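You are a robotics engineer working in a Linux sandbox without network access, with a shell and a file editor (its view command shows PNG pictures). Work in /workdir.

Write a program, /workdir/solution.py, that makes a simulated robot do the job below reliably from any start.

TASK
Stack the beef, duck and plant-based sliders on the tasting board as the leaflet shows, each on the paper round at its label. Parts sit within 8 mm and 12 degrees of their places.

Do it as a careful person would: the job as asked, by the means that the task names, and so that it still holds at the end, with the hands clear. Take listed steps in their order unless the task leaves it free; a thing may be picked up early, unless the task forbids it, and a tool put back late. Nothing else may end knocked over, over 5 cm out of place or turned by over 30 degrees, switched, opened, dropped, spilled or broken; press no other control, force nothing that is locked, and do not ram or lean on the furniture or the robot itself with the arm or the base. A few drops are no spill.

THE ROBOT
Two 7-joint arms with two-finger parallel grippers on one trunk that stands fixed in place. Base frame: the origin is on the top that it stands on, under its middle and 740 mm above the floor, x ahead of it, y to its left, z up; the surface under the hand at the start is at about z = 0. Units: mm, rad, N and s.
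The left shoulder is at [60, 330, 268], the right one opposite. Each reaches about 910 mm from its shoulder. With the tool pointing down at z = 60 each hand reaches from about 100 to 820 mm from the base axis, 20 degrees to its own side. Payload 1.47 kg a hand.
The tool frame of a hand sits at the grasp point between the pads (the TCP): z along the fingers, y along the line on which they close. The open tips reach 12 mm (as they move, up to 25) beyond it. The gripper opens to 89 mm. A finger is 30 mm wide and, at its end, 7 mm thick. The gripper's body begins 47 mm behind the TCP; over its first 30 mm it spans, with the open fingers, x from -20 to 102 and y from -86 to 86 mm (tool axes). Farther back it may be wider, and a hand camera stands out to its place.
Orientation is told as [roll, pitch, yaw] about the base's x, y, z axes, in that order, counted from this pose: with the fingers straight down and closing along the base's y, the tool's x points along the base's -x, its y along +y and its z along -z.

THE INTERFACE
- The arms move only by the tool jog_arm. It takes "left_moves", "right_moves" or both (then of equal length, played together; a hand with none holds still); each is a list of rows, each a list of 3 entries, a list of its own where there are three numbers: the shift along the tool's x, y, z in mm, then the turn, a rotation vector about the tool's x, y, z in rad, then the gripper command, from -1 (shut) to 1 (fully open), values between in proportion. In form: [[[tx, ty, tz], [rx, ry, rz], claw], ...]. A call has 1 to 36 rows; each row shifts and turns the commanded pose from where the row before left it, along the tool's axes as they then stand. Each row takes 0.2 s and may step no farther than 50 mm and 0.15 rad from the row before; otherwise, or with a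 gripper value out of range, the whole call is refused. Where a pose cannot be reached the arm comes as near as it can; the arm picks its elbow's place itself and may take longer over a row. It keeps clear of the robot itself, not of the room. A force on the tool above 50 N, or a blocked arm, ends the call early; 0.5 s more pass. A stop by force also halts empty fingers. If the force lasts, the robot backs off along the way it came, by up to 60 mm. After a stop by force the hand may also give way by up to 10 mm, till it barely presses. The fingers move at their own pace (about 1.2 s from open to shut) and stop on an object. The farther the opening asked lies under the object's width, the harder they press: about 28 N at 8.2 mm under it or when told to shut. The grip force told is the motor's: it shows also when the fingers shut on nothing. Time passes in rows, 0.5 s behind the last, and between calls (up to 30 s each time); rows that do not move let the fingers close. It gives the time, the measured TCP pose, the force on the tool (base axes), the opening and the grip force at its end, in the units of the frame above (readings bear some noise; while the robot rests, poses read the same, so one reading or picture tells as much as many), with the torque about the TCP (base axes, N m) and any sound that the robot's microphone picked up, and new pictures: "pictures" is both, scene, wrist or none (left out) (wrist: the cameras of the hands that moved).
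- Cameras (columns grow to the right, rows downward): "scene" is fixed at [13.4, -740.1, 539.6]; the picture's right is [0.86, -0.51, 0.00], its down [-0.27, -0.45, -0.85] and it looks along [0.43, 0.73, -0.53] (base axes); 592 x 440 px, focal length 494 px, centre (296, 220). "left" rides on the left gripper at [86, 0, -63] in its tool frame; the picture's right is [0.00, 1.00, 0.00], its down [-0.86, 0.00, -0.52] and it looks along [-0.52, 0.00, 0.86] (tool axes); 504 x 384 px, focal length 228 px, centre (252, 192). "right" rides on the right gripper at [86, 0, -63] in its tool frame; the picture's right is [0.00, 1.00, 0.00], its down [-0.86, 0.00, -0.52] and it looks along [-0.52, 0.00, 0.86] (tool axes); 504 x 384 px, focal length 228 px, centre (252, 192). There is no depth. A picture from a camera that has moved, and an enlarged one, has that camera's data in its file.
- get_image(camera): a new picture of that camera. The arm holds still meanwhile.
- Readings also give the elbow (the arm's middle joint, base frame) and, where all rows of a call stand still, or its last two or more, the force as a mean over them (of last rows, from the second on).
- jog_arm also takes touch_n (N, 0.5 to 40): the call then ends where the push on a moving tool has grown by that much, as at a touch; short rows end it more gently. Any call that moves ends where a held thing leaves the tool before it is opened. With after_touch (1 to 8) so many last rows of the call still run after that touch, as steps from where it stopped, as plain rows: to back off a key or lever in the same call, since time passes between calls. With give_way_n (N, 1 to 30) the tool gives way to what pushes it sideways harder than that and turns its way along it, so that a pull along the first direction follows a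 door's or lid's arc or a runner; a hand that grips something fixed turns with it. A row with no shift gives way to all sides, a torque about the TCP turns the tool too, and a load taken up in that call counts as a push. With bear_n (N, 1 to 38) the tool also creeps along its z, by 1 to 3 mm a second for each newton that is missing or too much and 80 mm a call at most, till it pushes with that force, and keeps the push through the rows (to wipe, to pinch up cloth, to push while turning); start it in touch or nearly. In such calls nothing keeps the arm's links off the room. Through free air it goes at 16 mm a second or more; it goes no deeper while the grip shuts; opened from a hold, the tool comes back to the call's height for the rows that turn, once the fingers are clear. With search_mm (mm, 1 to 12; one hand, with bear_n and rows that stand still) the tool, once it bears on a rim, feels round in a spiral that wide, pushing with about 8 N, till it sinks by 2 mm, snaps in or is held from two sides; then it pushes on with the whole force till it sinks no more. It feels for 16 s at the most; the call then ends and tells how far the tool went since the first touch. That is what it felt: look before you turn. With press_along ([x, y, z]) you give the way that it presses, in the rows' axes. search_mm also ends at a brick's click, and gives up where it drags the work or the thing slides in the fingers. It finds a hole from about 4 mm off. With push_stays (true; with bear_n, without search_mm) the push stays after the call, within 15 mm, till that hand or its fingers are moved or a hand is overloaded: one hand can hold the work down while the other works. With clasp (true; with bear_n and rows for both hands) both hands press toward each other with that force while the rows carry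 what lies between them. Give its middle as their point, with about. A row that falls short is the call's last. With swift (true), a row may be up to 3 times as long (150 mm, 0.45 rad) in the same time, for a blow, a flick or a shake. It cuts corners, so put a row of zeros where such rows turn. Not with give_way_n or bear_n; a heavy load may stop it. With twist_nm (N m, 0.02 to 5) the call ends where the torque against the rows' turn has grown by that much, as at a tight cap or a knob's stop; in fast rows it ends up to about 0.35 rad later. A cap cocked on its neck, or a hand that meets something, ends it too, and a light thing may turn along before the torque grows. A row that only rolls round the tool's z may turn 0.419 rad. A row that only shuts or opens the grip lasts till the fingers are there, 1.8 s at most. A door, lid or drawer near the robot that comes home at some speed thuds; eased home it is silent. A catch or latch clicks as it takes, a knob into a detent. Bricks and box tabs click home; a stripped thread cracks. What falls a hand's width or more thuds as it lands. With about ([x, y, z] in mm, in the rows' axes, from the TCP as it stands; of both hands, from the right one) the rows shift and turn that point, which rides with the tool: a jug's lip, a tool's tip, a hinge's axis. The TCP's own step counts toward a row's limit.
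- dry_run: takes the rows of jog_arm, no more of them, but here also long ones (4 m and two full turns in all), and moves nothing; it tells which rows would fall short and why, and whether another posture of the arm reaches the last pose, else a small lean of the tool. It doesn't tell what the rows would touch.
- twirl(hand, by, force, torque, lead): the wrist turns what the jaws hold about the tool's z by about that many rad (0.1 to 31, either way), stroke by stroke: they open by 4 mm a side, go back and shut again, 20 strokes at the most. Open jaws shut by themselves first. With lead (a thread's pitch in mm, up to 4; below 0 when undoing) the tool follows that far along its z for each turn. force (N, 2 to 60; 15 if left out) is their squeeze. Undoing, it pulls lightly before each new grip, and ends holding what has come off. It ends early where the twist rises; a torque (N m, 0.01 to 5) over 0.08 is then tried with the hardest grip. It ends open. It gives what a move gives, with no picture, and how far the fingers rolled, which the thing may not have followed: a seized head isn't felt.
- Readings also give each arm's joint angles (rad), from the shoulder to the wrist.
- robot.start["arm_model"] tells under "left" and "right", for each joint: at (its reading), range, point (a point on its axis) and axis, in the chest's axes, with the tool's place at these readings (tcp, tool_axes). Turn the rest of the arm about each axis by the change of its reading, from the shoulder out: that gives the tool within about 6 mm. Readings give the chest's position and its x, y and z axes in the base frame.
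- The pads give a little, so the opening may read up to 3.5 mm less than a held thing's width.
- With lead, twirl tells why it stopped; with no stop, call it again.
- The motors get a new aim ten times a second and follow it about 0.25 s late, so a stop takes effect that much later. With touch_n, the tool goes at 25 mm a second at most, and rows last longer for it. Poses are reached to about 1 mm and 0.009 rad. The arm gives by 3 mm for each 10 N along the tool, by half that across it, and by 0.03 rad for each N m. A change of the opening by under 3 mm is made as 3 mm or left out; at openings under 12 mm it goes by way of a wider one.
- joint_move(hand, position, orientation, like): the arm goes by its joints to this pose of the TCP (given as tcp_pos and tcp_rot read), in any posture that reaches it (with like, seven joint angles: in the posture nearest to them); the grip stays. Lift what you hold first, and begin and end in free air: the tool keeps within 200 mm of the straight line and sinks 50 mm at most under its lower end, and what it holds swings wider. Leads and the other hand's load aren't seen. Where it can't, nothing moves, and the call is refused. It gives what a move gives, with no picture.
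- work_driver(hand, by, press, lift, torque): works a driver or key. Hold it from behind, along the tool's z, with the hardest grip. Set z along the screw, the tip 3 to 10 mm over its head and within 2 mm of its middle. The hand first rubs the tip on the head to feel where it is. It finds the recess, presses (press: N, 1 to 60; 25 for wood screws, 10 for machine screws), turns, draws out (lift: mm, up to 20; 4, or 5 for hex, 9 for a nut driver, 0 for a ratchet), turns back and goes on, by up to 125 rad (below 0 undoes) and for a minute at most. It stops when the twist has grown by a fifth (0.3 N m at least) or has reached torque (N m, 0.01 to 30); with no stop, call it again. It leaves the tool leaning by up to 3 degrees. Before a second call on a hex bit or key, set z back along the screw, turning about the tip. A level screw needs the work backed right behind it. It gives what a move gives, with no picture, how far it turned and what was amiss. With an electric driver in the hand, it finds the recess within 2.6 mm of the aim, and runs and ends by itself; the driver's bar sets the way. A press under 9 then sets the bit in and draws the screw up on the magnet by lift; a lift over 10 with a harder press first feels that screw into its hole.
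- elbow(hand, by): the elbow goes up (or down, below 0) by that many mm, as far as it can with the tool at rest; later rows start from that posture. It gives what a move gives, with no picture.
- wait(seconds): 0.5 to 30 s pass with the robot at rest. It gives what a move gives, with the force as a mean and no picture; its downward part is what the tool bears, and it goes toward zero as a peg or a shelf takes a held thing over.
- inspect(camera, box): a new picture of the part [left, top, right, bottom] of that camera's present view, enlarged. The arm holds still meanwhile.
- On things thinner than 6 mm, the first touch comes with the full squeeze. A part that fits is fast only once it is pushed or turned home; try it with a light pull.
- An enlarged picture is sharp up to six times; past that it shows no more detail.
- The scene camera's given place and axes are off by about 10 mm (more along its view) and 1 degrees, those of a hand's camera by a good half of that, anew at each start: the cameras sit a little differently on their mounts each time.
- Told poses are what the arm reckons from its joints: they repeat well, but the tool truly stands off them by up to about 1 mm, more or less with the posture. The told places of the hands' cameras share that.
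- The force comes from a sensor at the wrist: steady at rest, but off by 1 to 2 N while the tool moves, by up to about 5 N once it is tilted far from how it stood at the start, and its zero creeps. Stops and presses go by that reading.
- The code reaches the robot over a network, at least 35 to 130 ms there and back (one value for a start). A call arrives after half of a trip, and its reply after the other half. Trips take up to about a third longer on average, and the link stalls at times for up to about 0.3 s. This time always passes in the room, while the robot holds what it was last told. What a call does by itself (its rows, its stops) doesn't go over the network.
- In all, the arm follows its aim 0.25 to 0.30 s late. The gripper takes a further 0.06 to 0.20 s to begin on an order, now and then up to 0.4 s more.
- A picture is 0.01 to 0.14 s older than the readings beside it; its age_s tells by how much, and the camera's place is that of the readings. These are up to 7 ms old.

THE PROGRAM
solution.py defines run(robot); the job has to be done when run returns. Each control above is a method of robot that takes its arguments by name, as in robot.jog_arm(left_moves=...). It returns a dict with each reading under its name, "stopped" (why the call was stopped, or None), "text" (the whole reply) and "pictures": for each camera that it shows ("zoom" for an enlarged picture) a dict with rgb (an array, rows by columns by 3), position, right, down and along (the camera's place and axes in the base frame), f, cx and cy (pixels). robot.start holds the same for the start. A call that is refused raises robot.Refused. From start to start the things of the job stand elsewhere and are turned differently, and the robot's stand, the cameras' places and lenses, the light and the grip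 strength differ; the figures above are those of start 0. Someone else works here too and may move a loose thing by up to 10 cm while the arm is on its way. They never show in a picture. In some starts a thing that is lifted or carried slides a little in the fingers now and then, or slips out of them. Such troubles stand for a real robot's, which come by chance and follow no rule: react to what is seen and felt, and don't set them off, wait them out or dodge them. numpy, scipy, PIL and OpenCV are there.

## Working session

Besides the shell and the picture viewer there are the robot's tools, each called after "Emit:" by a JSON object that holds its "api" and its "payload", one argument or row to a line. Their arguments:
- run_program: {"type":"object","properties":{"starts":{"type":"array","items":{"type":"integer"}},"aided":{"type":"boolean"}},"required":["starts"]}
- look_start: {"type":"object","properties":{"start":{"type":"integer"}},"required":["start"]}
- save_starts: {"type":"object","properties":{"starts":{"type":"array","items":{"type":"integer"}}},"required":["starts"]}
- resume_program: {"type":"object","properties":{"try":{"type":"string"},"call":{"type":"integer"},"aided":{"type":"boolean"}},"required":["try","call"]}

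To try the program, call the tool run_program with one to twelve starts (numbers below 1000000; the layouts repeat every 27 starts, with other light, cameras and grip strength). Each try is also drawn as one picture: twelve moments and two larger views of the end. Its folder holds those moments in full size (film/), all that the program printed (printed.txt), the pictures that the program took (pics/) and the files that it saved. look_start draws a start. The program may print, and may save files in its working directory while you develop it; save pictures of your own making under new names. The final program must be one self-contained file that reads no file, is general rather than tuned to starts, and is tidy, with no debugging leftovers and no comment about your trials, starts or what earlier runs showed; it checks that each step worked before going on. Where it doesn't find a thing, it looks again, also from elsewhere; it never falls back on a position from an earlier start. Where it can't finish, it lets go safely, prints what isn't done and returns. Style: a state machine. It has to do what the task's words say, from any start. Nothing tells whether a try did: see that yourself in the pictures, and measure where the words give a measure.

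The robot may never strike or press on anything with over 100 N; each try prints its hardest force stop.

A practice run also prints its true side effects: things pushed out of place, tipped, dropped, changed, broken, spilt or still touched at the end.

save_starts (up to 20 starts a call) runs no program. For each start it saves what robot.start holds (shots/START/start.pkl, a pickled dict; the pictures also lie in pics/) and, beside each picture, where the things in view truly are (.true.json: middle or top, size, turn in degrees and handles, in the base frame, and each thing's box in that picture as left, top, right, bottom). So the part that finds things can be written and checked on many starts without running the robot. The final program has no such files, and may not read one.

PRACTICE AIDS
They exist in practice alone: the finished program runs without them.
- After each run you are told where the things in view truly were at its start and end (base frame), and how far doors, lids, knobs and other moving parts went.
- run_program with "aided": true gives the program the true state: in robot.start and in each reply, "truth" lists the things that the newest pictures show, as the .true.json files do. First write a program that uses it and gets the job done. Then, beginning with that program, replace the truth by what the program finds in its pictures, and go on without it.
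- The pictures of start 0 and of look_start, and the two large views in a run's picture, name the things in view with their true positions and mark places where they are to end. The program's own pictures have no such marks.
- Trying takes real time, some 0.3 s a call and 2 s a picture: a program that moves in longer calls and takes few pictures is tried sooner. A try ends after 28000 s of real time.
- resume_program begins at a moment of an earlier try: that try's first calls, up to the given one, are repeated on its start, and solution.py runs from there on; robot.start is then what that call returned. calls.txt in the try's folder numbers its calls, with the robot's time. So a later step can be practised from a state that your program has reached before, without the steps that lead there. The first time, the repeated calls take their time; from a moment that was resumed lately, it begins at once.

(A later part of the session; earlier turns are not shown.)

```bash
cd /workdir/dev; cat src/3_table.py src/4_arm.py
```

```text
# ---------------------------------------------------------- what is on the table

@dataclass(eq=False)
class Stack:
    """One slider on its paper round."""
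    name: str
    board: Slab
    index: int
    built: int = 0

    @property
    def layers(self):
        return SLIDERS[self.name][1]

    @property
    def centre(self):
        return self.board.place(ROUNDS[self.index])

    @property
    def top(self):
        return BOARD_TOP + sum(kind.height for kind in self.layers[:self.built])

    def part(self, layer):
        """A layer as it should lie."""
        floor = BOARD_TOP + sum(kind.height for kind in self.layers[:layer])
        return Part.lying(self.layers[layer], self.centre, floor, self.board.yaw)

    def holds(self, part, layer, within):
        """Whether a measured part lies where that layer belongs."""
        ideal = self.part(layer)
        askew = abs(wrap(part.yaw - ideal.yaw, np.pi / 2)) * part.kind.square
        return (part.score > SEEN and distance(part.centre, ideal.centre) < within
                and abs(part.bottom - ideal.bottom) < 4 and max(askew, part.tilt) < 0.13)


class Table:
    """The board, the pans, the loose parts and the stacks, as last seen."""

    def __init__(self):
        self.board = None
        self.pans, self.loose, self.stacks = [], [], []

    def placed(self):
        return [stack.part(layer) for stack in self.stacks for layer in range(stack.built)]

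    def missing(self):
        """The kinds of the parts whose places are not known."""
        kinds = list(ALL_PARTS)
        for part in self.loose + self.placed():
            kinds.remove(part.kind)
        return kinds

    def heights(self, xy, margin=0.0, without=None):
        """The height of the tallest thing within a margin of each point."""
        things = [(self.board.outside(xy), BOARD_TOP)] if self.board else []
        for pan in self.pans:
            outside = pan.outside(xy)
            things += [(outside, PAN_FLOOR), (np.maximum(outside, -outside - RIM_WIDTH), PAN_RIM)]
        things += [(np.linalg.norm(xy - part.centre[:2], axis=-1) - part.kind.width / 2, part.top)
                   for part in self.loose + self.placed() if part is not without]
        heights = np.zeros(np.shape(xy)[:-1])
        for outside, top in things:
            heights = np.maximum(heights, np.where(outside < margin, top, 0))
        return heights

    def lowest(self, poses, hand, margin, without=None):
        """For each pose, the height of the TCP at which the hand would touch something."""
        offsets = hand @ tool_axes(poses).transpose(0, 2, 1)
        below = self.heights(poses[:, None, :2] + offsets[..., :2], margin, without)
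        return (below - offsets[..., 2]).max(axis=1)

    def knows(self, part, without=None):
        """Whether a measured part is one that is on record already."""
        return any(distance(part.centre, other.centre) < 15
                   and abs(part.centre[2] - other.centre[2]) < 7 + abs(part.top - other.top) / 2
                   * (part.kind != other.kind)
                   for other in self.loose + self.placed() if other is not without)

    def levels_under(self, part, without=None):
        return self.heights(part.centre[:2] + np.vstack(
            [share * part.kind.width * circle(16) for share in (0.2, 0.42)]), without=without)

    def follow(self, view, part):
        """Measure a loose part anew, also where it has been pushed aside; False if unseen."""
        found = fit_part([view], part, shift=4)
        if found.score < SEEN + 0.1:
            floors = [(xy, float(self.heights(xy, without=part)))
                      for xy in spot(view, part.kind, part.bottom) if distance(xy, part.centre) < 130]
            others = [fit_part([view], Part.lying(part.kind, xy, floor)) for xy, floor in floors
                      if floor < PAN_RIM]
            found = max([found] + [other for other in others if not self.knows(other, part)],
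                        key=lambda other: other.score)
        if found.score > SEEN:
            part.state, part.score = found.state, found.score
        return found.score > SEEN

    def measure(self, views, guess, shift):
        """Measure a part that may lie at any height and tilt."""
        free = fit_part(views, guess, shift, rise=shift, tilt=0.3)
        free = fit_part(views, free, shift=2, rise=2, tilt=0.1)
        levels = self.levels_under(free)
        even = np.ptp(levels) < 1
        if abs(free.bottom - levels.max()) < (6 if even else 3) and (even or free.tilt < 0.12):
            return fit_part(views, Part.lying(free.kind, free.centre, levels.max(), free.yaw), 3)
        return free

    def strays(self, views, kind):
        """Parts of a kind that the views show and that are not on record, the best first."""
        found = []
        for floor in {PAN_FLOOR, BOARD_TOP + 4} | {stack.top for stack in self.stacks}:
            for xy in gather([xy for view in views for xy in spot(view, kind, floor)], 20):
                near = best_views(views, at_height(xy, floor + kind.height), 3)
                if near and self.heights(xy, kind.width / 2) > floor - 10:
                    found.append(self.measure(near, Part.lying(kind, xy, floor), shift=7))
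        return sorted((part for part in found if part.score > SEEN - 0.1 and not self.knows(part)),
                      key=lambda part: -part.score)


# ------------------------------------------------------------------ the arms

FULL_OPENING = 89.0
WRIST_LENGTH = 247.0          # from the TCP up the tool's axis to the wrist
WRIST_REACH = (200.0, 698.0)  # of the wrist from the arm's own column
WRIST_TURN = 2.35             # of the hand, either way, from facing that column
COLUMN_RADIUS = 75.0
TIP_CLEARANCE = 1.4           # of the fingertips over what a gripped part lies on


class Pose(NamedTuple):
    """A place of the TCP.  The fingers lean toward the yaw; the camera is on the other side."""
    x: float
    y: float
    z: float
    yaw: float
    lean: float = 0.0


def tool_axes(poses):
    poses = np.asarray(poses, float)
    angles = np.stack([0 * poses[..., 4], -poses[..., 4], poses[..., 3]], axis=-1)
    return Rotation.from_euler("xyz", angles).as_matrix() * [-1, 1, -1]


def hand_points(opening):
    """Points on the underside of the hand, in the tool's axes."""
    fingers = [(x, side * (opening / 2 + out), fingertip(opening) - up)
               for side in (1, -1) for x in np.linspace(-15, 15, 5)
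               for out, up in ((0, 0), (7, 0), (11, 15), (16, 30), (22, 45), (40, 58))]
    body = [(x, y, -47) for x in (-20, 20) for y in np.linspace(-86, 86, 7)]
    camera = [(x, y, -47) for x in (50, 76, 102) for y in (-45, 0, 45)]
    return np.array(fingers + body + camera)


def tip_drop(opening, lean):
    """How far the lowest corner of a fingertip is below the TCP."""
    return fingertip(opening) * np.cos(lean) + 15 * np.abs(np.sin(lean))


def poses_around(xy, level, yaw, lean, opening):
    """Poses with the pads on either side of a point and the fingertips down to a level."""
    yaw, lean = np.broadcast_arrays(yaw, lean)
    back = fingertip(opening) * np.sin(lean) - np.clip(40 * lean, -6, 6)
    position = at_height(xy[:2] - heading(yaw) * back[..., None], level + tip_drop(opening, lean))
    return np.concatenate([position, yaw[..., None], lean[..., None]], axis=-1)


def past_leaflet(poses, hand):
    """How far the hand may reach into the leaflet at each pose."""
    points = poses[:, None, :3] + hand @ tool_axes(poses).transpose(0, 2, 1)
    return (points[..., 0] - LEAFLET_FOOT - LEAFLET_SLOPE * points[..., 2]).max(axis=1)


class Arm:
    def __init__(self, robot, side):
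        self.robot, self.side = robot, side
        self.sign = 1 if side == "left" else -1
        self.column = np.array(robot.start["arm_model"][side]["point"][0][:2])
        self.camera = Camera()
        self.reply = robot.start
        self.opening = FULL_OPENING
        self.parked = False

    def read(self, name):
        return self.reply[f"{self.side}_{name}"]

    @property
    def position(self):
        return np.array(self.read("tcp_pos"))

    @property
    def axes(self):
        return Rotation.from_euler("xyz", self.read("tcp_rot")).as_matrix() * [-1, 1, -1]

    @property
    def pose(self):
        """The measured pose, its yaw counted as the wrist is wound."""
        _, pitch, yaw = self.read("tcp_rot")
        wound = self.bearing(self.position) + np.pi + self.sign * self.read("joint angles")[6]
        return Pose(*self.position, wound + wrap(yaw - wound), -pitch)

    def bearing(self, xy):
        return np.arctan2(xy[..., 1] - self.column[1], xy[..., 0] - self.column[0])

    def unwound(self, xy, yaw):
        """The same yaw, counted so that the wrist can turn to it at that place."""
        middle = self.bearing(xy) + np.pi
        return middle + wrap(yaw - middle)

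    def wrists(self, poses):
        """Where the wrist is at each pose, from the arm's column."""
        return poses[:, :2] - WRIST_LENGTH * tool_axes(poses)[:, :2, 2] - self.column

    def within_reach(self, poses):
        """The nearest poses that are neither too close to the column nor too far from it."""
        wrists = self.wrists(poses)
        radii = np.linalg.norm(wrists, axis=1, keepdims=True)
        return np.c_[poses[:, :2] + wrists * (np.clip(radii, *WRIST_REACH) / radii - 1), poses[:, 2:]]

    def rows(self, path, step, turn):
        """Rows that lead from the measured pose through a path."""
        rows, last, frame = [], np.array(self.pose), self.axes
        claw = 2 * self.opening / FULL_OPENING - 1
        for goal in np.array(path, float):
            change = goal - last
            count = int(max(np.linalg.norm(change[:3]) / step, np.linalg.norm(change[3:]) / turn)) + 1
            for i in range(1, count + 1):
                after = tool_axes(last + change * i / count)
                rows.append([(change[:3] @ frame / count).tolist(),
                             Rotation.from_matrix(frame.T @ after).as_rotvec().tolist(), claw])
                frame = after
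            last = goal
        return rows

    def jog(self, rows, **options):
        self.reply = self.robot.jog_arm(**{f"{self.side}_moves": rows}, **options)

    def move(self, path, step=45.0, **options):
        """Follow a path; True if the hand has got to its end."""
        self.parked = False
        rows = self.rows(path, step, 0.135)
        for first in range(0, len(rows), 36):
            self.jog(rows[first:first + 36], **options)
            if self.reply["stopped"]:
                return False
        if 0.8 < self.off(path[-1]) < 8 and not options:
            self.jog(self.rows(path[-1:], step, 0.135))
        return self.off(path[-1]) < 2.5

    def off(self, pose):
        return float(np.linalg.norm(np.subtract(self.pose, pose) * [1, 1, 1, 40, 40]))

    def rise_to(self, z, step=20.0):
        return self.move([self.pose._replace(z=z)], step)

    def reaches(self, path):
        """Whether the arm could follow a path from where it is."""
        length = np.cumsum(np.linalg.norm(np.diff(path, axis=0) * [1, 1, 2, 120, 120], axis=1))
        marks = np.unique(np.searchsorted(length, np.linspace(0, length[-1], 26))) + 1
        try:
            rows = self.rows(path[np.minimum(marks, len(path) - 1)], 400, 1.2)
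            return "short" not in self.robot.dry_run(**{f"{self.side}_moves": rows})["text"]
        except self.robot.Refused:
            return False

    @property
    def twisted(self):
        joints = self.read("joint angles")
        return max(abs(joints[2]), abs(joints[4])) > 0.5

    def straighten(self):
        """Bring the elbow back over the line to the hand, the hand staying in free air."""
        pose, joints = self.pose, self.read("joint angles")
        bearing = self.bearing(self.position)
        like = [-self.sign * bearing, joints[1], 0, joints[3], 0, joints[5],
                self.sign * wrap(pose.yaw - bearing - np.pi)]
        try:
            self.reply = self.robot.joint_move(hand=self.side, position=self.read("tcp_pos"),
                                               orientation=self.read("tcp_rot"),
                                               like=[float(angle) for angle in like])
        except self.robot.Refused:
            self.reply = self.robot.elbow(hand=self.side, by=100)

    def open_to(self, opening):
        """Set the fingers; a change too small to be made goes by way of a wider opening."""
        if opening == self.opening:
            return
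        for self.opening in [max(opening, self.opening) + 4] * (abs(opening - self.opening) < 3.5) \
                + [opening]:
            self.jog([[[0, 0, 0], [0, 0, 0], 2 * self.opening / FULL_OPENING - 1]])
            for _ in range(3):
                if abs(self.read("grip_width") - self.opening) > 3:
                    self.pause()

    def pause(self):
        self.reply = self.robot.wait(seconds=0.5)

    def grip_force(self):
        forces = []
        for _ in range(3):
            self.pause()
            forces.append(self.read("finger_force"))
        return float(np.median(forces))

    def look(self):
        picture = self.robot.get_image(camera=self.side)["pictures"][self.side]
        return View(picture, self.camera, self.position, self.axes, self.read("grip_width"))


# ------------------------------------------------------------------ planning

class Plan(NamedTuple):
    """How the hand is turned to take a part and to set it down."""
    opening: float
    pick_yaw: float
    pick_lean: float
    put_yaw: float
    put_lean: float


def route(table, arm, start, goal, hand, clearance, stride, via=(), without=None):
    """A path that rises from a pose, keeps clear of all things and sinks to another."""
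    start, goal = np.array(start), np.array(goal)
    corners = np.array([start[:2], *via, goal[:2]])
    along = np.r_[0, np.cumsum(np.linalg.norm(np.diff(corners, axis=0), axis=1) + 1e-6)]
    count = int(max(along[-1] / stride, np.linalg.norm((goal - start)[3:]) / 0.12)) + 2
    shares = np.linspace(0, 1, count)
    path = start + shares[:, None] * (goal - start)
    path[:, :2] = np.transpose([np.interp(shares * along[-1], along, axis) for axis in corners.T])

    def clear_heights():
        need = table.lowest(path, hand, stride, without) + clearance
        apart = np.abs(np.arange(count)[:, None] - np.arange(count))
        return (maximum_filter1d(need, 3) - 0.7 * stride * apart).max(axis=1)

    line = path[:, 2].copy() if clearance > 20 else min(start[2], goal[2])
    path[:, 2] = np.maximum(line, clear_heights())
    past = past_leaflet(path, hand)
    path[:, 0] -= np.maximum(past - max(past[0], past[-1], 0), 0)
    path[1:-1] = arm.within_reach(path)[1:-1]
    path[:, 2] = np.maximum(line, clear_heights())
    return np.vstack([path, goal])


def carry_route(table, arm, start, goal, hand, stack, without=None):
    """The low way to a stack: straight, or else alongside the other stacks."""
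    ways = [()]
    for side in (85, -85):
        beside = list(table.board.place(ROUNDS + [0, side]))
        ways += [(beside[stack.index],)] + [(point, beside[stack.index]) for point in beside]

    def effort(path):
        strides = np.linalg.norm(np.diff(path[:, :2], axis=0), axis=1)
        return strides @ (1 + np.maximum(path[1:, 2] - BOARD_TOP - 40, 0) / 6)

    return min((route(table, arm, start, goal, hand, 13, 16, via, without) for via in ways),
               key=effort)


def awkwardness(table, arm, poses, opening, part, without):
    """How bad each pose is for holding a part; infinite where it won't do."""
    hand = hand_points(opening)
    turn = wrap(poses[:, 3] - arm.bearing(poses) - np.pi)
    points = poses[:, None, :2] + (hand @ tool_axes(poses).transpose(0, 2, 1))[..., :2]
    to_columns = np.hypot(points[..., 0] - arm.column[0],
                          np.abs(points[..., 1]) - abs(arm.column[1])).min(axis=1)
    blocked, close, near = (np.maximum(table.lowest(poses, hand, margin, without) - poses[:, 2], 0)
                            for margin in (1, 3.5, 7))
    cost = (0.1 * turn ** 2 + 25 * poses[:, 4] ** 2 + 2 * blocked
            + 0.4 * np.minimum(close, 8) + 0.1 * np.minimum(near, 8)
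            + (np.maximum(past_leaflet(poses, hand) + 10, 0) / 20) ** 2
            + (np.maximum(COLUMN_RADIUS + 50 - to_columns, 0) / 25) ** 2)
    possible = ((np.abs(turn) < WRIST_TURN) & (to_columns > COLUMN_RADIUS)
                & (np.linalg.norm(arm.within_reach(poses) - poses, axis=1) < 0.1)
                & (blocked < part.kind.height + 6))
    return np.where(possible, cost, np.inf)


def plans(table, arm, part, stack, shunned):
    """Distinct ways to bring a part to a stack, the best first."""
    kind, lean_step, yaw_step = part.kind, np.radians(4), np.radians(6)
    leans, yaws = np.arange(-7, 8) * lean_step, np.arange(60) * yaw_step

    def costs(xy, floor, opening, without):
        poses = poses_around(xy, floor + TIP_CLEARANCE, yaws, leans[:, None], opening)
        return awkwardness(table, arm, poses.reshape(-1, 5), opening, part, without) \
            .reshape(len(leans), len(yaws))

    # The fingers close along a tilted part's level axis, and the lean then takes the tilt out.
    dip = np.cross(at_height(heading(yaws), 0), [*part.state[3:5], 0])[:, 2]
    bias = 60 * (heading(yaws) @ part.state[3:5]) ** 2
    bias += 2 * kind.square * wrap(yaws - part.yaw, np.pi / 2) ** 2
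    for yaw in shunned:
        bias += 12 * np.exp(-(wrap(yaws - yaw, np.pi) / 0.45) ** 2)
    put_leans = np.clip(np.arange(len(leans))[:, None] + np.round(dip / lean_step).astype(int),
                        0, len(leans) - 1)
    pick_yaws, put_yaws = arm.unwound(part.centre, yaws), arm.unwound(stack.centre, yaws)
    turns = put_yaws - pick_yaws[:, None]
    askew = wrap(turns + part.yaw - table.board.yaw, np.pi / 2) * kind.square
    carrying = 0.05 * turns ** 2 + np.where(np.abs(askew) > 0.51 * yaw_step, np.inf, 0)
    putting = costs(stack.centre, stack.top, kind.width + 10, part)[put_leans] + carrying
    openings = (kind.width + 12, kind.width + 7)
    total = np.array([putting + (costs(part.centre, part.bottom, opening, part) + bias + extra)[..., None]
                      for opening, extra in zip(openings, (0, 1))])
    while np.isfinite(total.min()):
        gap, lean, pick, put = np.unravel_index(total.argmin(), total.shape)
        yield Plan(openings[gap], pick_yaws[pick], leans[lean],
                   put_yaws[put] - askew[pick, put], leans[put_leans[lean, pick]])
        alike = np.hypot((pick_yaws - pick_yaws[pick])[:, None], put_yaws - put_yaws[put]) < 0.7
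        total[:, max(lean - 1, 0):lean + 2, alike] = np.inf
        total[:, :, alike] += 0.5
```

```bash
cd /workdir/dev; cat src/5_job.py; cat wrap.py; cat build.sh
```

```text
# ---------------------------------------------------------- the state machine

class State(Enum):
    SURVEY = auto()      # sweep the table with both cameras and find the board
    CALIBRATE = auto()   # fit the cameras, read the labels, find the parts and pans
    CHOOSE = auto()      # pick the next layer and a part for it
    SEARCH = auto()      # look for a part that is not where it was
    APPROACH = auto()    # plan the move and line the fingers up on the part
    GRASP = auto()       # reach down, squeeze lightly, lift
    CARRY = auto()       # take the part over its stack
    SET_DOWN = auto()    # lower it, centre it, let go
    CHECK = auto()       # measure it on the stack
    REVIEW = auto()      # measure the tops of all stacks
    DONE = auto()
    STUCK = auto()


PLACED_WITHIN = 4.5      # a part farther from its place is set again
TRIES_PER_PART = 8
HOVER = 50.0             # of the fingertips over a part's underside, to look at it


class Job:
    def __init__(self, robot):
        self.robot = robot
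        self.arms = [Arm(robot, "left"), Arm(robot, "right")]
        self.table = Table()
        self.views, self.surveys = [], 0
        self.stack = self.part = self.plan = None
        self.grip = None          # the held part's state in the tool's axes
        self.trail = []           # places where a lost part may be
        self.shunned = []         # yaws at which the fingers were blocked
        self.tries = {}
        self.trouble = "it was interrupted"

    def run(self):
        state = State.SURVEY
        try:
            while state not in (State.DONE, State.STUCK):
                state = getattr(self, state.name.lower())()
        except self.robot.Refused as refusal:
            state = self.stuck(f"a call was refused ({refusal})")
        self.let_go()
        for arm in self.arms:
            self.park(arm)
        self.report(state)

    def stuck(self, trouble):
        self.trouble = trouble
        return State.STUCK

    def report(self, state):
        if state is State.DONE:
            print("The three sliders are stacked.")
            return
        print(f"Not finished: {self.trouble}.")
        built = {stack.name: stack.built for stack in self.table.stacks}
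        for name, (_, layers) in SLIDERS.items():
            lacking = [kind.name for kind in layers[built.get(name, 0):]]
            if lacking:
                print(f"The {name} slider lacks: {', '.join(lacking)}.")

    # ---- moving the empty hand

    def free_route(self, arm, goal):
        return route(self.table, arm, arm.pose, goal, hand_points(arm.opening), 24, 40)

    def travel(self, arm, goal):
        """Take the empty hand to a pose; True if it got there."""
        if arm.move(self.free_route(arm, goal)):
            return True
        self.straighten(arm)
        return arm.move(self.free_route(arm, goal))

    def straighten(self, arm):
        """Rise into free air and take the twist out of the arm."""
        pose = arm.pose._replace(z=max(arm.pose.z, 190))
        clear = arm.within_reach(np.array([pose._replace(x=min(pose.x, 400), lean=0)]))[0]
        arm.move([pose, clear], step=30)
        arm.straighten()

    def park(self, arm):
        if not arm.parked:
            xy = arm.column + 400 * heading(0.9 * arm.sign)
            self.travel(arm, Pose(*xy, 260, arm.unwound(xy, 2.6 * arm.sign)))
            arm.parked = True

    def use(self, arm):
        """Make an arm the working one, with the other out of its way."""
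        for other in self.arms:
            if other is not arm:
                self.park(other)
        self.arm = arm
        arm.pause()

    def arms_by_nearness(self, xy):
        return sorted(self.arms, key=lambda arm: distance(arm.column, xy))

    def look_from(self, xy, z, yaw):
        """A view with the working hand as near to a pose as it can safely get."""
        arm = self.arm
        pose = np.array([Pose(xy[0], xy[1], z, arm.unwound(xy, yaw))])
        pose[:, 0] -= np.maximum(past_leaflet(pose, hand_points(arm.opening)) + 10, 0)
        self.travel(arm, arm.within_reach(pose)[0])
        return arm.look()

    def look_around(self, xy, stations):
        """Views of a place from (height, turn of the hand from the arm's line) stations."""
        arm = self.arm
        yaws = [arm.bearing(xy) + np.pi + arm.sign * turn for _, turn in stations]
        order = list(zip(stations, yaws))
        if abs(yaws[-1] - arm.pose.yaw) < abs(yaws[0] - arm.pose.yaw):
            order.reverse()
        return [self.look_from(xy, z, yaw) for (z, _), yaw in order]

    def sweep(self, x):
        """Views of the whole table, from a line across it."""
        views = []
        for arm in sorted(self.arms, key=lambda arm: arm is not self.arm):
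            self.use(arm)
            for y in sorted((-80, 110, 300, 480), reverse=arm.parked):
                views.append(self.look_from(np.array([x, y * arm.sign]), 250, arm.sign * np.pi / 2))
        return views

    # ---- states

    def survey(self):
        self.views += self.sweep((300, 380, 270)[self.surveys])
        self.surveys += 1
        self.table.board = find_board(self.views)
        if self.table.board:
            return State.CALIBRATE
        return State.SURVEY if self.surveys < 3 else self.stuck("the board was not found")

    def calibrate(self):
        table = self.table
        for arm in sorted(self.arms, key=lambda arm: arm is not self.arm):
            self.use(arm)
            self.views += self.look_around(table.board.centre,
                                           ((170, -2.1), (115, -0.9), (200, 0.3), (130, 1.5)))
        misfit, counts = calibrate(self.views, table.board)
        names = read_labels(self.views, table.board) if misfit < 0.6 and min(counts) >= 7 else None
        if not names:
            return State.SURVEY if self.surveys < 3 else self.stuck("the board could not be read")
        table.stacks = [Stack(name, table.board, index) for index, name in enumerate(names)]
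        table.loose = find_parts(self.views, ALL_PARTS)
        for size, buns in ((BUN_PAN, True), (FILLING_PAN, False)):
            parts = [part for part in table.loose if (part.kind in BUNS) == buns]
            if len(parts) >= 4:
                table.pans.append(fit_pan(self.views, parts, size)[0])
        return State.CHOOSE

    def choose(self):
        table = self.table
        layer = min(stack.built for stack in table.stacks)
        due = [stack for stack in table.stacks if stack.built == layer < len(stack.layers)]
        if not due:
            return State.REVIEW
        if self.stack not in due:
            kind = due[0].layers[layer]
            column = self.arms[kind not in BUNS].column
            self.stack = max(due, key=lambda stack: distance(stack.centre, column))
            self.part, self.trail = None, []
        kind = self.stack.layers[layer]
        task = self.stack, layer
        self.tries[task] = self.tries.get(task, 0) + 1
        if self.tries[task] > TRIES_PER_PART:
            return self.stuck(f"the {kind.name} could not be put on the {self.stack.name} slider")
        if self.part not in table.loose:
            spare = [part for part in table.loose if part.kind is kind]
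            if self.trail or not spare:
                return State.SEARCH
            self.part = min(spare, key=lambda part: distance(part.centre, self.stack.centre))
            self.shunned = []
        if self.stack.holds(self.part, layer, PLACED_WITHIN):
            table.loose.remove(self.part)
            self.stack.built += 1
            return State.CHOOSE
        return State.APPROACH

    def lose(self, *places):
        """Strike the part from the record and note where to look for it."""
        if self.part in self.table.loose:
            self.table.loose.remove(self.part)
        self.part, self.grip = None, None
        self.trail = gather([np.array(place[:2]) for place in places], 120)
        return State.CHOOSE

    def search(self):
        table, kind = self.table, self.stack.layers[self.stack.built]
        trail, self.trail = self.trail, []
        for views in self.lookouts(trail):
            for stray in table.strays(views, kind)[:3]:
                self.use(self.arm if distance(self.arm.column, stray.centre) < 620
                         else self.arms_by_nearness(stray.centre)[0])
                z = max(stray.top + 75, 130)
                near = self.look_around(stray.centre[:2], ((z, -1.4), (z, 0), (z, 1.4)))
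                part = table.measure(near, stray, shift=4)
                if part.score > SEEN and not table.knows(part):
                    table.loose.append(part)
                    self.part, self.shunned = part, []
                    return State.CHOOSE
        return self.stuck(f"a {kind.name} was not found")

    def lookouts(self, trail):
        """Sets of views that cover ever more of the table."""
        for place in trail:
            yield self.look_around(place, ((200, -1.0), (200, 1.0)))
        yield self.sweep(300)
        yield self.sweep(390) + self.sweep(200)

    def pick_pose(self, plan, level):
        return Pose(*poses_around(self.part.centre, level, plan.pick_yaw, plan.pick_lean, plan.opening))

    def put_pose(self, plan, level):
        return Pose(*poses_around(self.stack.centre, level, plan.put_yaw, plan.put_lean,
                                  self.part.kind.width))

    def make_plan(self):
        """Choose an arm and a plan that it can follow from where it is."""
        part, stack = self.part, self.stack
        for arm in self.arms_by_nearness((part.centre[:2] + stack.centre) / 2
                                         + [0, 200 if part.kind in BUNS else -200]):
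            self.use(arm)
            for straightened in (False, True):
                if arm.twisted or straightened:
                    self.straighten(arm)
                options = plans(self.table, arm, part, stack, self.shunned)
                for _, plan in zip(range(12 if straightened else 3), options):
                    pick = self.pick_pose(plan, part.bottom)
                    path = np.vstack([
                        self.free_route(arm, self.pick_pose(plan, part.bottom + HOVER)), pick,
                        carry_route(self.table, arm, pick, self.put_pose(plan, stack.top),
                                    hand_points(part.kind.width), stack, part)])
                    if arm.reaches(path):
                        return plan
        return None

    def approach(self):
        table, part = self.table, self.part
        self.plan = plan = self.make_plan()
        if not plan:
            return self.stuck(f"no way was found to take the {part.kind.name}")
        arm, planned = self.arm, part.centre.copy()
        arm.open_to(plan.opening)
        if not self.travel(arm, self.pick_pose(plan, part.bottom + HOVER)):
            self.shunned.append(plan.pick_yaw)
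            return State.CHOOSE
        view = arm.look()
        seen = table.follow(view, part)
        for other in table.loose:
            if other is not part and distance(other.centre, planned) < 130 \
                    and best_views([view], other.centre, 1):
                table.follow(view, other)
        for _ in range(6):
            if not seen:
                return self.lose(part.centre)
            if distance(part.centre, planned) > 8:
                return self.watch()
            ready = self.pick_pose(plan, part.top + 6)
            floor = table.lowest(np.array([ready]), hand_points(plan.opening), 2)[0]
            ready = ready._replace(z=max(ready.z, floor + 3))
            if not arm.move([ready._replace(z=max(arm.pose.z, ready.z)), ready], step=20):
                break
            before = part.centre.copy()
            seen = table.follow(arm.look(), part)
            if seen and distance(part.centre, before) < 2:
                return State.GRASP
        self.shunned.append(plan.pick_yaw)
        return State.CHOOSE

    def watch(self):
        """The part has been moved: see where it has come to lie before planning anew."""
        self.arm.rise_to(max(self.arm.pose.z, self.part.top + 90))
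        for _ in range(8):
            before = self.part.centre.copy()
            if not self.table.follow(self.arm.look(), self.part):
                return self.lose(before)
            if distance(self.part.centre, before) < 1.5:
                break
        return State.CHOOSE

    def grasp(self):
        table, arm, part, plan = self.table, self.arm, self.part, self.plan
        kind, ready = part.kind, arm.pose
        on_hard_floor = part.tilt == 0 and part.bottom <= BOARD_TOP
        goal = self.pick_pose(plan, part.bottom - 3 * on_hard_floor)
        arm.move([goal._replace(z=ready.z)])
        arm.move([goal], step=2.2, touch_n=2)
        level = arm.pose.z - tip_drop(plan.opening, plan.pick_lean)
        if level > part.bottom + min(kind.height - 4.5, 7):
            self.shunned.append(plan.pick_yaw)
            arm.rise_to(ready.z + 30)
            return State.CHOOSE
        if on_hard_floor:
            level = max(level, part.bottom - 1)
            if level < part.bottom + 2:
                part.state[2] += level - part.bottom
        closed = kind.width - kind.squeeze - 1
        arm.move([goal._replace(z=level + TIP_CLEARANCE + tip_drop(closed, plan.pick_lean))], step=5)
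        if not self.squeeze(kind):
            arm.open_to(plan.opening)
            arm.rise_to(ready.z + 30)
            return self.lose(part.centre)
        table.loose.remove(part)
        self.take_note(part)
        self.trail = [part.centre.copy()]
        lifted = arm.pose._replace(z=arm.pose.z + 20)
        for _ in range(2):
            if arm.move([lifted], step=10):
                break
        return State.CARRY if self.still_held() else self.dropped()

    def squeeze(self, kind):
        """Close in small steps until the part is just held; False if nothing is felt."""
        enough, under = 1.0 + 0.7 * (kind.stiffness > 0.6), kind.squeeze
        for _ in range(6):
            self.arm.open_to(kind.width - under)
            force = self.arm.grip_force()
            if enough <= force <= 5.5:
                return True
            under += float(np.clip((2.6 - force) / kind.stiffness, -1.2, 2))
        return force > 0.7

    def take_note(self, part):
        """Remember how a part sits in the fingers."""
        axes = self.arm.axes
        self.grip = ((part.centre - self.arm.position) @ axes,
                     axes.T @ rotations(part.state[None])[0])

    def held(self, pose=None):
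        """Where the held part is, or would be at a pose, if it has not slid."""
        pose = self.arm.pose if pose is None else pose
        axes = tool_axes(pose)
        frame = axes @ self.grip[1]
        tilt = np.cross([0, 0, 1], frame[:, 2])[:2]
        yaw = np.arctan2(frame[1, 0] - frame[0, 1], frame[0, 0] + frame[1, 1])
        return Part(self.part.kind, np.r_[pose[:3] + axes @ self.grip[0], tilt, yaw])

    def still_held(self):
        """Look at the fingers; the part may have slid in them or out of them."""
        self.view = self.arm.look()
        expected = self.held()
        part = fit_part([self.view], expected, shift=3, rise=3.5)
        self.sag = expected.bottom - part.bottom
        felt = self.arm.read("finger_force") > 0.6 or self.arm.grip_force() > 0.5
        return felt and part.score > SEEN - 0.1 or part.score > SEEN and abs(self.sag) < 5

    def dropped(self):
        """The fingers are empty: get clear, then see to the stacks and look for the part."""
        arm = self.arm
        here = arm.position
        arm.rise_to(here[2] + 40)
        arm.open_to(self.plan.opening)
        return self.lose(here, (here + self.trail[0]) / 2, *self.trail)

    def loaded_hand(self):
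        kind = self.part.kind
        rim = at_height(kind.width / 2 * circle(12), -kind.height / 2 - max(self.sag, 0))
        return np.vstack([hand_points(kind.width), self.grip[0] + rim @ self.grip[1].T])

    def resting_pose(self):
        """The pose at which the held part rests on the stack, centred and square to the board."""
        pose = np.array(self.put_pose(self.plan, self.stack.top))
        ideal = self.stack.part(self.stack.built)
        if ideal.kind.square:
            pose[3] += wrap(ideal.yaw - self.held(pose).yaw, np.pi / 2)
        pose[:3] += ideal.centre - self.held(pose).centre
        return Pose(*pose)

    def carry(self):
        arm = self.arm
        for attempt in range(4):
            rest = self.resting_pose()
            goal = rest._replace(z=rest.z + 14 + max(self.sag, 0))
            arrived = arm.move(carry_route(self.table, arm, arm.pose, goal, self.loaded_hand(),
                                           self.stack), step=22)
            if not self.still_held():
                return self.dropped()
            if arrived and self.board_in_place():
                return State.SET_DOWN
            if not arrived and attempt:
                self.straighten(arm)
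        return self.stuck(f"the {self.stack.name} slider could not be reached")

    def board_in_place(self):
        return True

    def set_down(self):
        arm, stack, kind = self.arm, self.stack, self.part.kind
        rest = self.resting_pose()
        for _ in range(3):
            rest = rest._replace(z=rest.z + max(self.sag - 2, 0))
            above = rest._replace(z=rest.z + 7)
            arm.move([above._replace(z=max(above.z, arm.pose.z)), above], step=10)
            arm.move([rest], step=1.6, touch_n=2)
            expected = self.held()
            part = fit_part([arm.look()], Part.lying(kind, expected.centre, stack.top, expected.yaw), 3)
            if part.score < SEEN - 0.1:
                break
            along = heading(rest.yaw)
            part.state[:2] = expected.centre[:2] + along * ((part.centre - expected.centre)[:2] @ along)
            if stack.holds(part, stack.built, 2.8):
                break
            self.take_note(part)
            self.sag = 0.0
            rest = self.resting_pose()
            arm.rise_to(arm.pose.z + 5, step=5)
        arm.open_to(kind.width + 10)
        self.grip = None
        arm.rise_to(arm.pose.z + HOVER, step=15)
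        return State.CHECK

    def check(self):
        stack = self.stack
        part = fit_part([self.arm.look()], stack.part(stack.built))
        if not stack.holds(part, stack.built, PLACED_WITHIN):
            return self.lose(stack.centre, *self.trail)
        stack.built += 1
        return State.CHOOSE

    def review(self):
        return State.DONE

    def let_go(self):
        """Set a part that is still held down where it was taken from."""
        if self.grip is None:
            return
        arm = self.arm
        pose = np.array([arm.pose._replace(x=self.trail[0][0], y=self.trail[0][1])])
        pose[:, 2] = self.table.lowest(pose, self.loaded_hand(), 0) + 12
        arm.move(route(self.table, arm, arm.pose, pose[0], self.loaded_hand(), 13, 16), step=22)
        arm.move([arm.pose._replace(z=arm.pose.z - 40)], step=2, touch_n=2)
        arm.open_to(self.part.kind.width + 10)
        arm.rise_to(arm.pose.z + HOVER)


def run(robot):
    Job(robot).run()


# ======================= development harness (not part of the solution) =======================
import pickle as _pk, traceback as _tb, time as _time
np.set_printoptions(precision=1, suppress=True, linewidth=200)
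_OUT = open('out.txt', 'w'); _LOG = []; _BRIEF = []
_KN = {'slider bun heel':HEEL,'sesame slider crown':CROWN,'cheddar beef patty':BEEF,'white cheese duck patty':DUCK,'plain plant-based patty':PLANT,'tomato slice':TOMATO,'red onion slice':ONION,'pickle slice':PICKLE}
def _p(*a): print(*a, file=_OUT, flush=True)
class _Proxy:
    def __init__(s, r): s.r = r; s.start = r.start; s.Refused = r.Refused; s.job = None; s.clock = 0; s.truth = None; s.n = 0; s.hook = None
    def __getattr__(s, name):
        def call(**k):
            if s.hook and name == 'jog_arm':
                rep = s.hook(s, k)
                if rep: return rep
            return s.do(name, **k)
        return call
    def do(s, name, **k):
        s.n += 1
        try: rep = getattr(s.r, name)(**k)
        except s.Refused as e: _p('   #%d REFUSED' % s.n, name, e); raise
        side = k.get('hand') or ('left' if 'left_moves' in k else 'right' if 'right_moves' in k else s.job.arm.side)
        if name == 'dry_run':
            if 'short' in rep['text']: _p('   #%d dry' % s.n, rep['text'][:200].replace('\n', ' '))
            return rep
        if name == 'get_image':
            a = [a for a in s.job.arms if a.side == k['camera']][0]; s.truth = rep.get('truth')
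            _LOG.append(dict(tag=s.state, n=s.n, side=a.side, pos=a.position, axes=a.axes, width=a.read('grip_width'), truth=s.truth, mount=a.camera.mount, white=a.camera.white, kind=s.job.part and s.job.part.kind.name, cam={x: v for x, v in rep['pictures'][a.side].items() if x != 'rgb'}))
            _p('   #%d look %d' % (s.n, len(_LOG) - 1)); return rep
        s.clock = rep['clock']
        extra = [l for l in rep['text'].split('\n') if 'sound' in l or 'short' in l]
        _p('   #%d %s %s%s' % (s.n, name[:5], side[0], len(k.get(side + '_moves', [])) or ''), np.array(rep[side + '_tcp_pos']), 'rot', np.round(rep[side + '_tcp_rot'], 2).tolist(), 'w %.1f ff %.1f' % (rep[side + '_grip_width'], rep[side + '_finger_force']), 'F', np.array(rep[side + '_contact_force']), 'j', np.array(rep[side + '_joint angles']), (rep['stopped'] or '')[:70], *[e[:120] for e in extra])
        return rep
_fit_part = fit_part
def fit_part(views, guess, shift=5.0, rise=0.0, tilt=0.0):
    p = _fit_part(views, guess, shift, rise, tilt)
    px = _STATE.get('px')
    if px and px.state not in ('calibrate',):
        ts = [t for t in (px.truth or []) if _KN.get(t['name']) is p.kind]
        t = min(ts, key=lambda t: np.linalg.norm(t['centre'] - p.centre), default=None)
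        _p('      fit', p.kind.name, p.centre, 'tilt %.0f yaw %.0f score %.2f' % (np.degrees(p.tilt), np.degrees(wrap(p.yaw, np.pi / 2)), p.score), 'moved', p.centre - guess.centre, *(('err', p.centre - t['centre'], 'ttilt', t['tilt']) if t else ()))
    return p
_STATE = {}
def run(robot):
    px = _Proxy(robot); job = Job(px); px.job = job; px.state = ''; _STATE['px'] = px
    def wrapstate(name):
        f = getattr(job, name)
        def g():
            px.state = name
            _p('== %s t=%.0f' % (name, px.clock), job.stack and (job.stack.name, job.stack.built), job.part and job.part.kind.name)
            if name == 'grasp': _p('   plan', np.round(job.plan, 2).tolist())
            r = f()
            normal = dict(survey='CALIBRATE', calibrate='CHOOSE', approach='GRASP', grasp='CARRY', carry='SET_DOWN', set_down='CHECK', check='CHOOSE', review='DONE').get(name)
            if name == 'calibrate':
                _p('   parts', [(p.kind.name[:6], p.centre[:2].round().tolist(), round(p.score, 2)) for p in job.table.loose], [a.camera.mount * [1, 1, 1, 100, 100, 100] for a in job.arms], job.table.board, job.table.pans)
                if job.table.missing(): _BRIEF.append('unseen ' + str([k.name for k in job.table.missing()]))
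            if name == 'search' or normal and r.name != normal or name == 'check' and job.part is None:
                _BRIEF.append('%s>%s(%s%s #%d)' % (name, r.name.lower(), job.stack and job.stack.name, job.stack and job.stack.built, px.n))
            return r
        setattr(job, name, g)
    for st in State:
        if st.name not in ('DONE', 'STUCK'): wrapstate(st.name.lower())
    if 'inject' in globals(): inject(px, job)
    t0 = _time.process_time()
    try: job.run()
    except Exception: _p(_tb.format_exc()); print(_tb.format_exc()[-700:])
    finally: _pk.dump(_LOG, open('log.pkl', 'wb'))
    print('t=%.0f calls=%d cpu=%.0f' % (px.clock, px.n, _time.process_time() - t0), *_BRIEF)
#!/bin/bash
# build.sh [dev [extra.py]]
cd /workdir
cat dev/src/*.py > solution.py
[ "$1" = dev ] && cat dev/wrap.py $2 >> solution.py
python3 -c "import solution" && wc -l solution.py; rm -rf __pycache__
```

```bash
cd /workdir; ls; ls runs 2>/dev/null | tail -20; ls tries 2>/dev/null | tail -20; cat dev/data.py | head -40
```

```text
dev
out.txt
pics
runs
shots
solution.py
start0
view
004_start0
005_start0
006_start0
007_start0
008_start1
009_start1
010_start0
011_start0
012_start0
013_start14
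013_start16
013_start2
013_start21
013_start25
013_start35
013_start39
013_start4
013_start5
013_start9
014_start0
import pickle,glob,cv2,numpy as np,os
def load(run):
    d=glob.glob(f'/workdir/runs/{run:03d}_*')[0] if isinstance(run,int) else run
    L=pickle.load(open(d+'/log.pkl','rb'))
    fs=[f for f in sorted(glob.glob(d+'/pics/*.png'),key=lambda f:int(os.path.basename(f).split('_')[0])) if not os.path.basename(f).startswith('000')]
    assert len(fs)==len(L),(len(fs),len(L))
    for l,f in zip(L,fs): l['file']=f
    return L
def rgb(l): return cv2.imread(l['file'])[:,:,::-1].copy()
def sheet(ims,out,cols=4,scale=1.0):
    ims=[cv2.resize(i,None,fx=scale,fy=scale,interpolation=cv2.INTER_AREA) for i in ims]
    while len(ims)%cols: ims.append(ims[0]*0)
    cv2.imwrite(out,np.vstack([np.hstack(ims[i:i+cols]) for i in range(0,len(ims),cols)])[:,:,::-1])
```

View /workdir/start0/pics/000_scene.png

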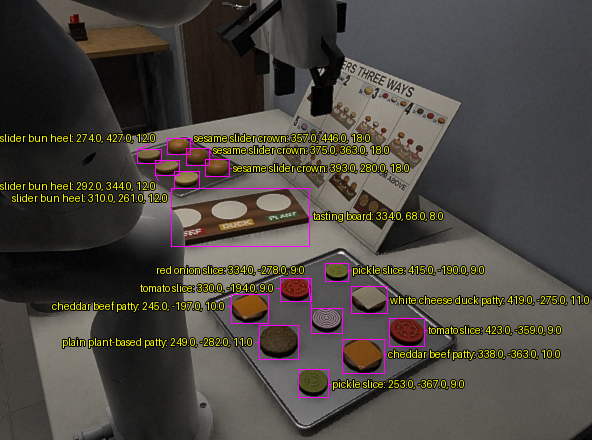

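```bash
cd /workdir; grep -n "==" runs/014_start0/out.txt | head -40; awk '/== approach/{c++} c==1' runs/014_start0/out.txt | cut -c1-190 | head -70
```

```text
1:== survey t=0 None None
28:== calibrate t=35 None None
54:== choose t=73 None None
55:== approach t=73 ('plant', 0) bun heel
67:== grasp t=88 ('plant', 0) bun heel
79:== carry t=99 ('plant', 0) bun heel
83:== set_down t=103 ('plant', 0) bun heel
92:== check t=110 ('plant', 0) bun heel
95:== choose t=110 ('plant', 1) bun heel
96:== approach t=110 ('duck', 0) bun heel
108:== grasp t=121 ('duck', 0) bun heel
121:== carry t=132 ('duck', 0) bun heel
126:== set_down t=138 ('duck', 0) bun heel
134:== check t=144 ('duck', 0) bun heel
137:== choose t=144 ('duck', 1) bun heel
138:== approach t=144 ('beef', 0) bun heel
151:== grasp t=155 ('beef', 0) bun heel
164:== carry t=166 ('beef', 0) bun heel
168:== set_down t=172 ('beef', 0) bun heel
176:== check t=178 ('beef', 0) bun heel
179:== choose t=178 ('beef', 1) bun heel
180:== search t=178 ('beef', 1) bun heel
== approach t=73 ('plant', 0) bun heel
   #51 wait l [335.3  68.5 169.8] rot [0.0, -0.0, 0.28] w 88.8 ff 0.1 F [ 0.   0.1 -0.1] j [ 0.6 -0.2  0.2  2.5  0.   0.9 -2.1] 
   #53 jog_a l1 [335.3  68.5 169.8] rot [0.0, -0.0, 0.28] w 68.0 ff 0.0 F [ 0.1  0.  -0.1] j [ 0.6 -0.2  0.2  2.5  0.   0.9 -2.1] 
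   #54 jog_a l23 [308.4 261.5  74.5] rot [0.0, -0.07, 2.72] w 68.0 ff 0.0 F [-0.4 -0.5 -0.1] j [ 0.  -0.4  0.3  2.9  0.2  0.7 -0.3] 
   #55 jog_a l1 [310.1 260.6  74.8] rot [-0.0, -0.07, 2.73] w 68.0 ff 0.0 F [-0.3 -0.3 -0.1] j [ 0.  -0.4  0.3  2.9  0.1  0.7 -0.2] 
   #56 look 16
      fit bun heel [311.  260.8  12. ] tilt 0 yaw 0 score 0.79 moved [0.2 0.3 0. ] err [ 1.  -0.2  0. ] ttilt 0
      fit bun crown [393.7 279.5  18. ] tilt 0 yaw 0 score 0.78 moved [0.2 0.2 0. ] err [ 0.7 -0.5  0. ] ttilt 0
      fit bun crown [375.1 362.6  18. ] tilt 0 yaw 0 score 0.78 moved [-0.2  0.9  0. ] err [ 0.1 -0.4  0. ] ttilt 0
   #57 jog_a l3 [310.  261.4  46.4] rot [0.0, -0.07, 2.72] w 68.0 ff 0.1 F [-0.1 -0.4  0. ] j [ 0.  -0.3  0.3  2.9  0.1  0.6 -0.2] 
   #58 look 17
      fit bun heel [310.4 260.6  12. ] tilt 0 yaw 0 score 0.79 moved [-0.5 -0.2  0. ] err [ 0.4 -0.4  0. ] ttilt 0
== grasp t=88 ('plant', 0) bun heel
   plan [68.0, 2.72, 0.07, 0.73, 0.07]
   #59 jog_a l1 [309.7 261.4  46.6] rot [0.0, -0.07, 2.72] w 68.0 ff 0.0 F [-0.2 -0.3 -0.2] j [ 0.  -0.3  0.3  2.9  0.1  0.6 -0.2] 
   #60 jog_a l12 [308.6 261.9  24.2] rot [-0.0, -0.07, 2.73] w 68.0 ff 0.9 F [-0.5  0.   1.2] j [-0.  -0.2  0.3  2.9  0.1  0.4 -0.2] stopped in row 12 (left hand): the force on the tool chan
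   #61 jog_a l2 [308.7 260.9  28.9] rot [-0.0, -0.06, 2.73] w 68.0 ff 0.0 F [-0.1 -0.4  0. ] j [ 0.  -0.2  0.3  2.9  0.1  0.5 -0.2] 
   #62 jog_a l1 [308.7 260.9  30.5] rot [-0.0, -0.06, 2.73] w 51.6 ff 3.3 F [-1.3  0.   3.2] j [ 0.  -0.2  0.3  2.9  0.1  0.5 -0.2] 
   #63 wait l [308.8 260.9  30.2] rot [-0.0, -0.06, 2.73] w 51.2 ff 2.3 F [-0.7 -0.2  2.4] j [ 0.  -0.2  0.3  2.9  0.1  0.5 -0.2] 
   #64 wait l [308.9 260.8  30.2] rot [-0.0, -0.06, 2.73] w 51.2 ff 3.0 F [-0.7 -0.3  2.4] j [ 0.  -0.2  0.3  2.9  0.1  0.5 -0.2] 
   #65 wait l [308.9 260.8  30.2] rot [-0.0, -0.06, 2.73] w 51.2 ff 2.7 F [-0.5 -0.2  2.5] j [ 0.  -0.2  0.3  2.9  0.1  0.5 -0.2] 
   #66 jog_a l3 [309.3 260.6  49.6] rot [0.0, -0.06, 2.73] w 51.2 ff 2.7 F [ 0.1 -0.4  0. ] j [ 0.  -0.3  0.3  2.9  0.2  0.6 -0.2] 
   #67 look 18
      fit bun heel [310.  260.6  29.6] tilt 0 yaw 0 score 0.82 moved [-0.8  0.3 -1.6] err [-1.   0.6 -1.4] ttilt 0
== carry t=99 ('plant', 0) bun heel
   #68 jog_a l19 [430.8  65.   57.6] rot [-0.0, -0.07, 0.74] w 51.2 ff 2.7 F [-0.3  0.2 -0.1] j [ 0.2  0.3  0.4  2.3 -0.3  0.6 -1.5] 
   #69 look 19
      fit bun heel [431.   64.6  38.1] tilt 1 yaw -24 score 0.77 moved [ 0.9  0.8 -1. ] err [ 1.  -0.4 -0.9] ttilt 1
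== set_down t=103 ('plant', 0) bun heel
   #70 jog_a l2 [430.5  66.   49.7] rot [0.0, -0.06, 0.73] w 51.2 ff 2.0 F [-0.2  0.  -0.1] j [ 0.2  0.3  0.4  2.3 -0.3  0.6 -1.5] 
   #71 jog_a l1 [431.6  65.7  49.5] rot [-0.0, -0.08, 0.74] w 51.2 ff 2.4 F [-0.1  0.1 -0.1] j [ 0.2  0.3  0.4  2.3 -0.3  0.6 -1.5] 
   #72 jog_a l5 [429.9  65.3  42.7] rot [-0.0, -0.07, 0.73] w 51.2 ff 1.8 F [-0.1  0.1  0.2] j [ 0.2  0.3  0.4  2.3 -0.4  0.6 -1.5] 
   #73 look 20
      fit bun heel [429.5  65.   24. ] tilt 0 yaw -24 score 0.76 moved [0.3 0.8 0. ] err [ 0.5 -0.   0. ] ttilt 1
   #74 jog_a l1 [430.   65.3  42.7] rot [0.01, -0.07, 0.73] w 65.7 ff 0.0 F [0.  0.  0.1] j [ 0.2  0.3  0.4  2.3 -0.3  0.6 -1.5] 
   #75 jog_a l4 [429.3  65.5  92.4] rot [-0.0, -0.07, 0.73] w 65.7 ff 0.1 F [ 0.1  0.3 -0.3] j [ 0.2  0.2  0.5  2.3 -0.2  0.7 -1.6] 
   #76 jog_a l1 [430.5  65.1  92.6] rot [-0.0, -0.07, 0.73] w 65.7 ff 0.0 F [0.1 0.1 0.2] j [ 0.2  0.2  0.5  2.3 -0.2  0.7 -1.6] 
== check t=110 ('plant', 0) bun heel
   #77 look 21
      fit bun heel [428.9  65.   24. ] tilt 0 yaw -11 score 0.81 moved [-1.1  0.8  0. ] err [-0.1  0.   0. ] ttilt 0
== choose t=110 ('plant', 1) bun heel
```

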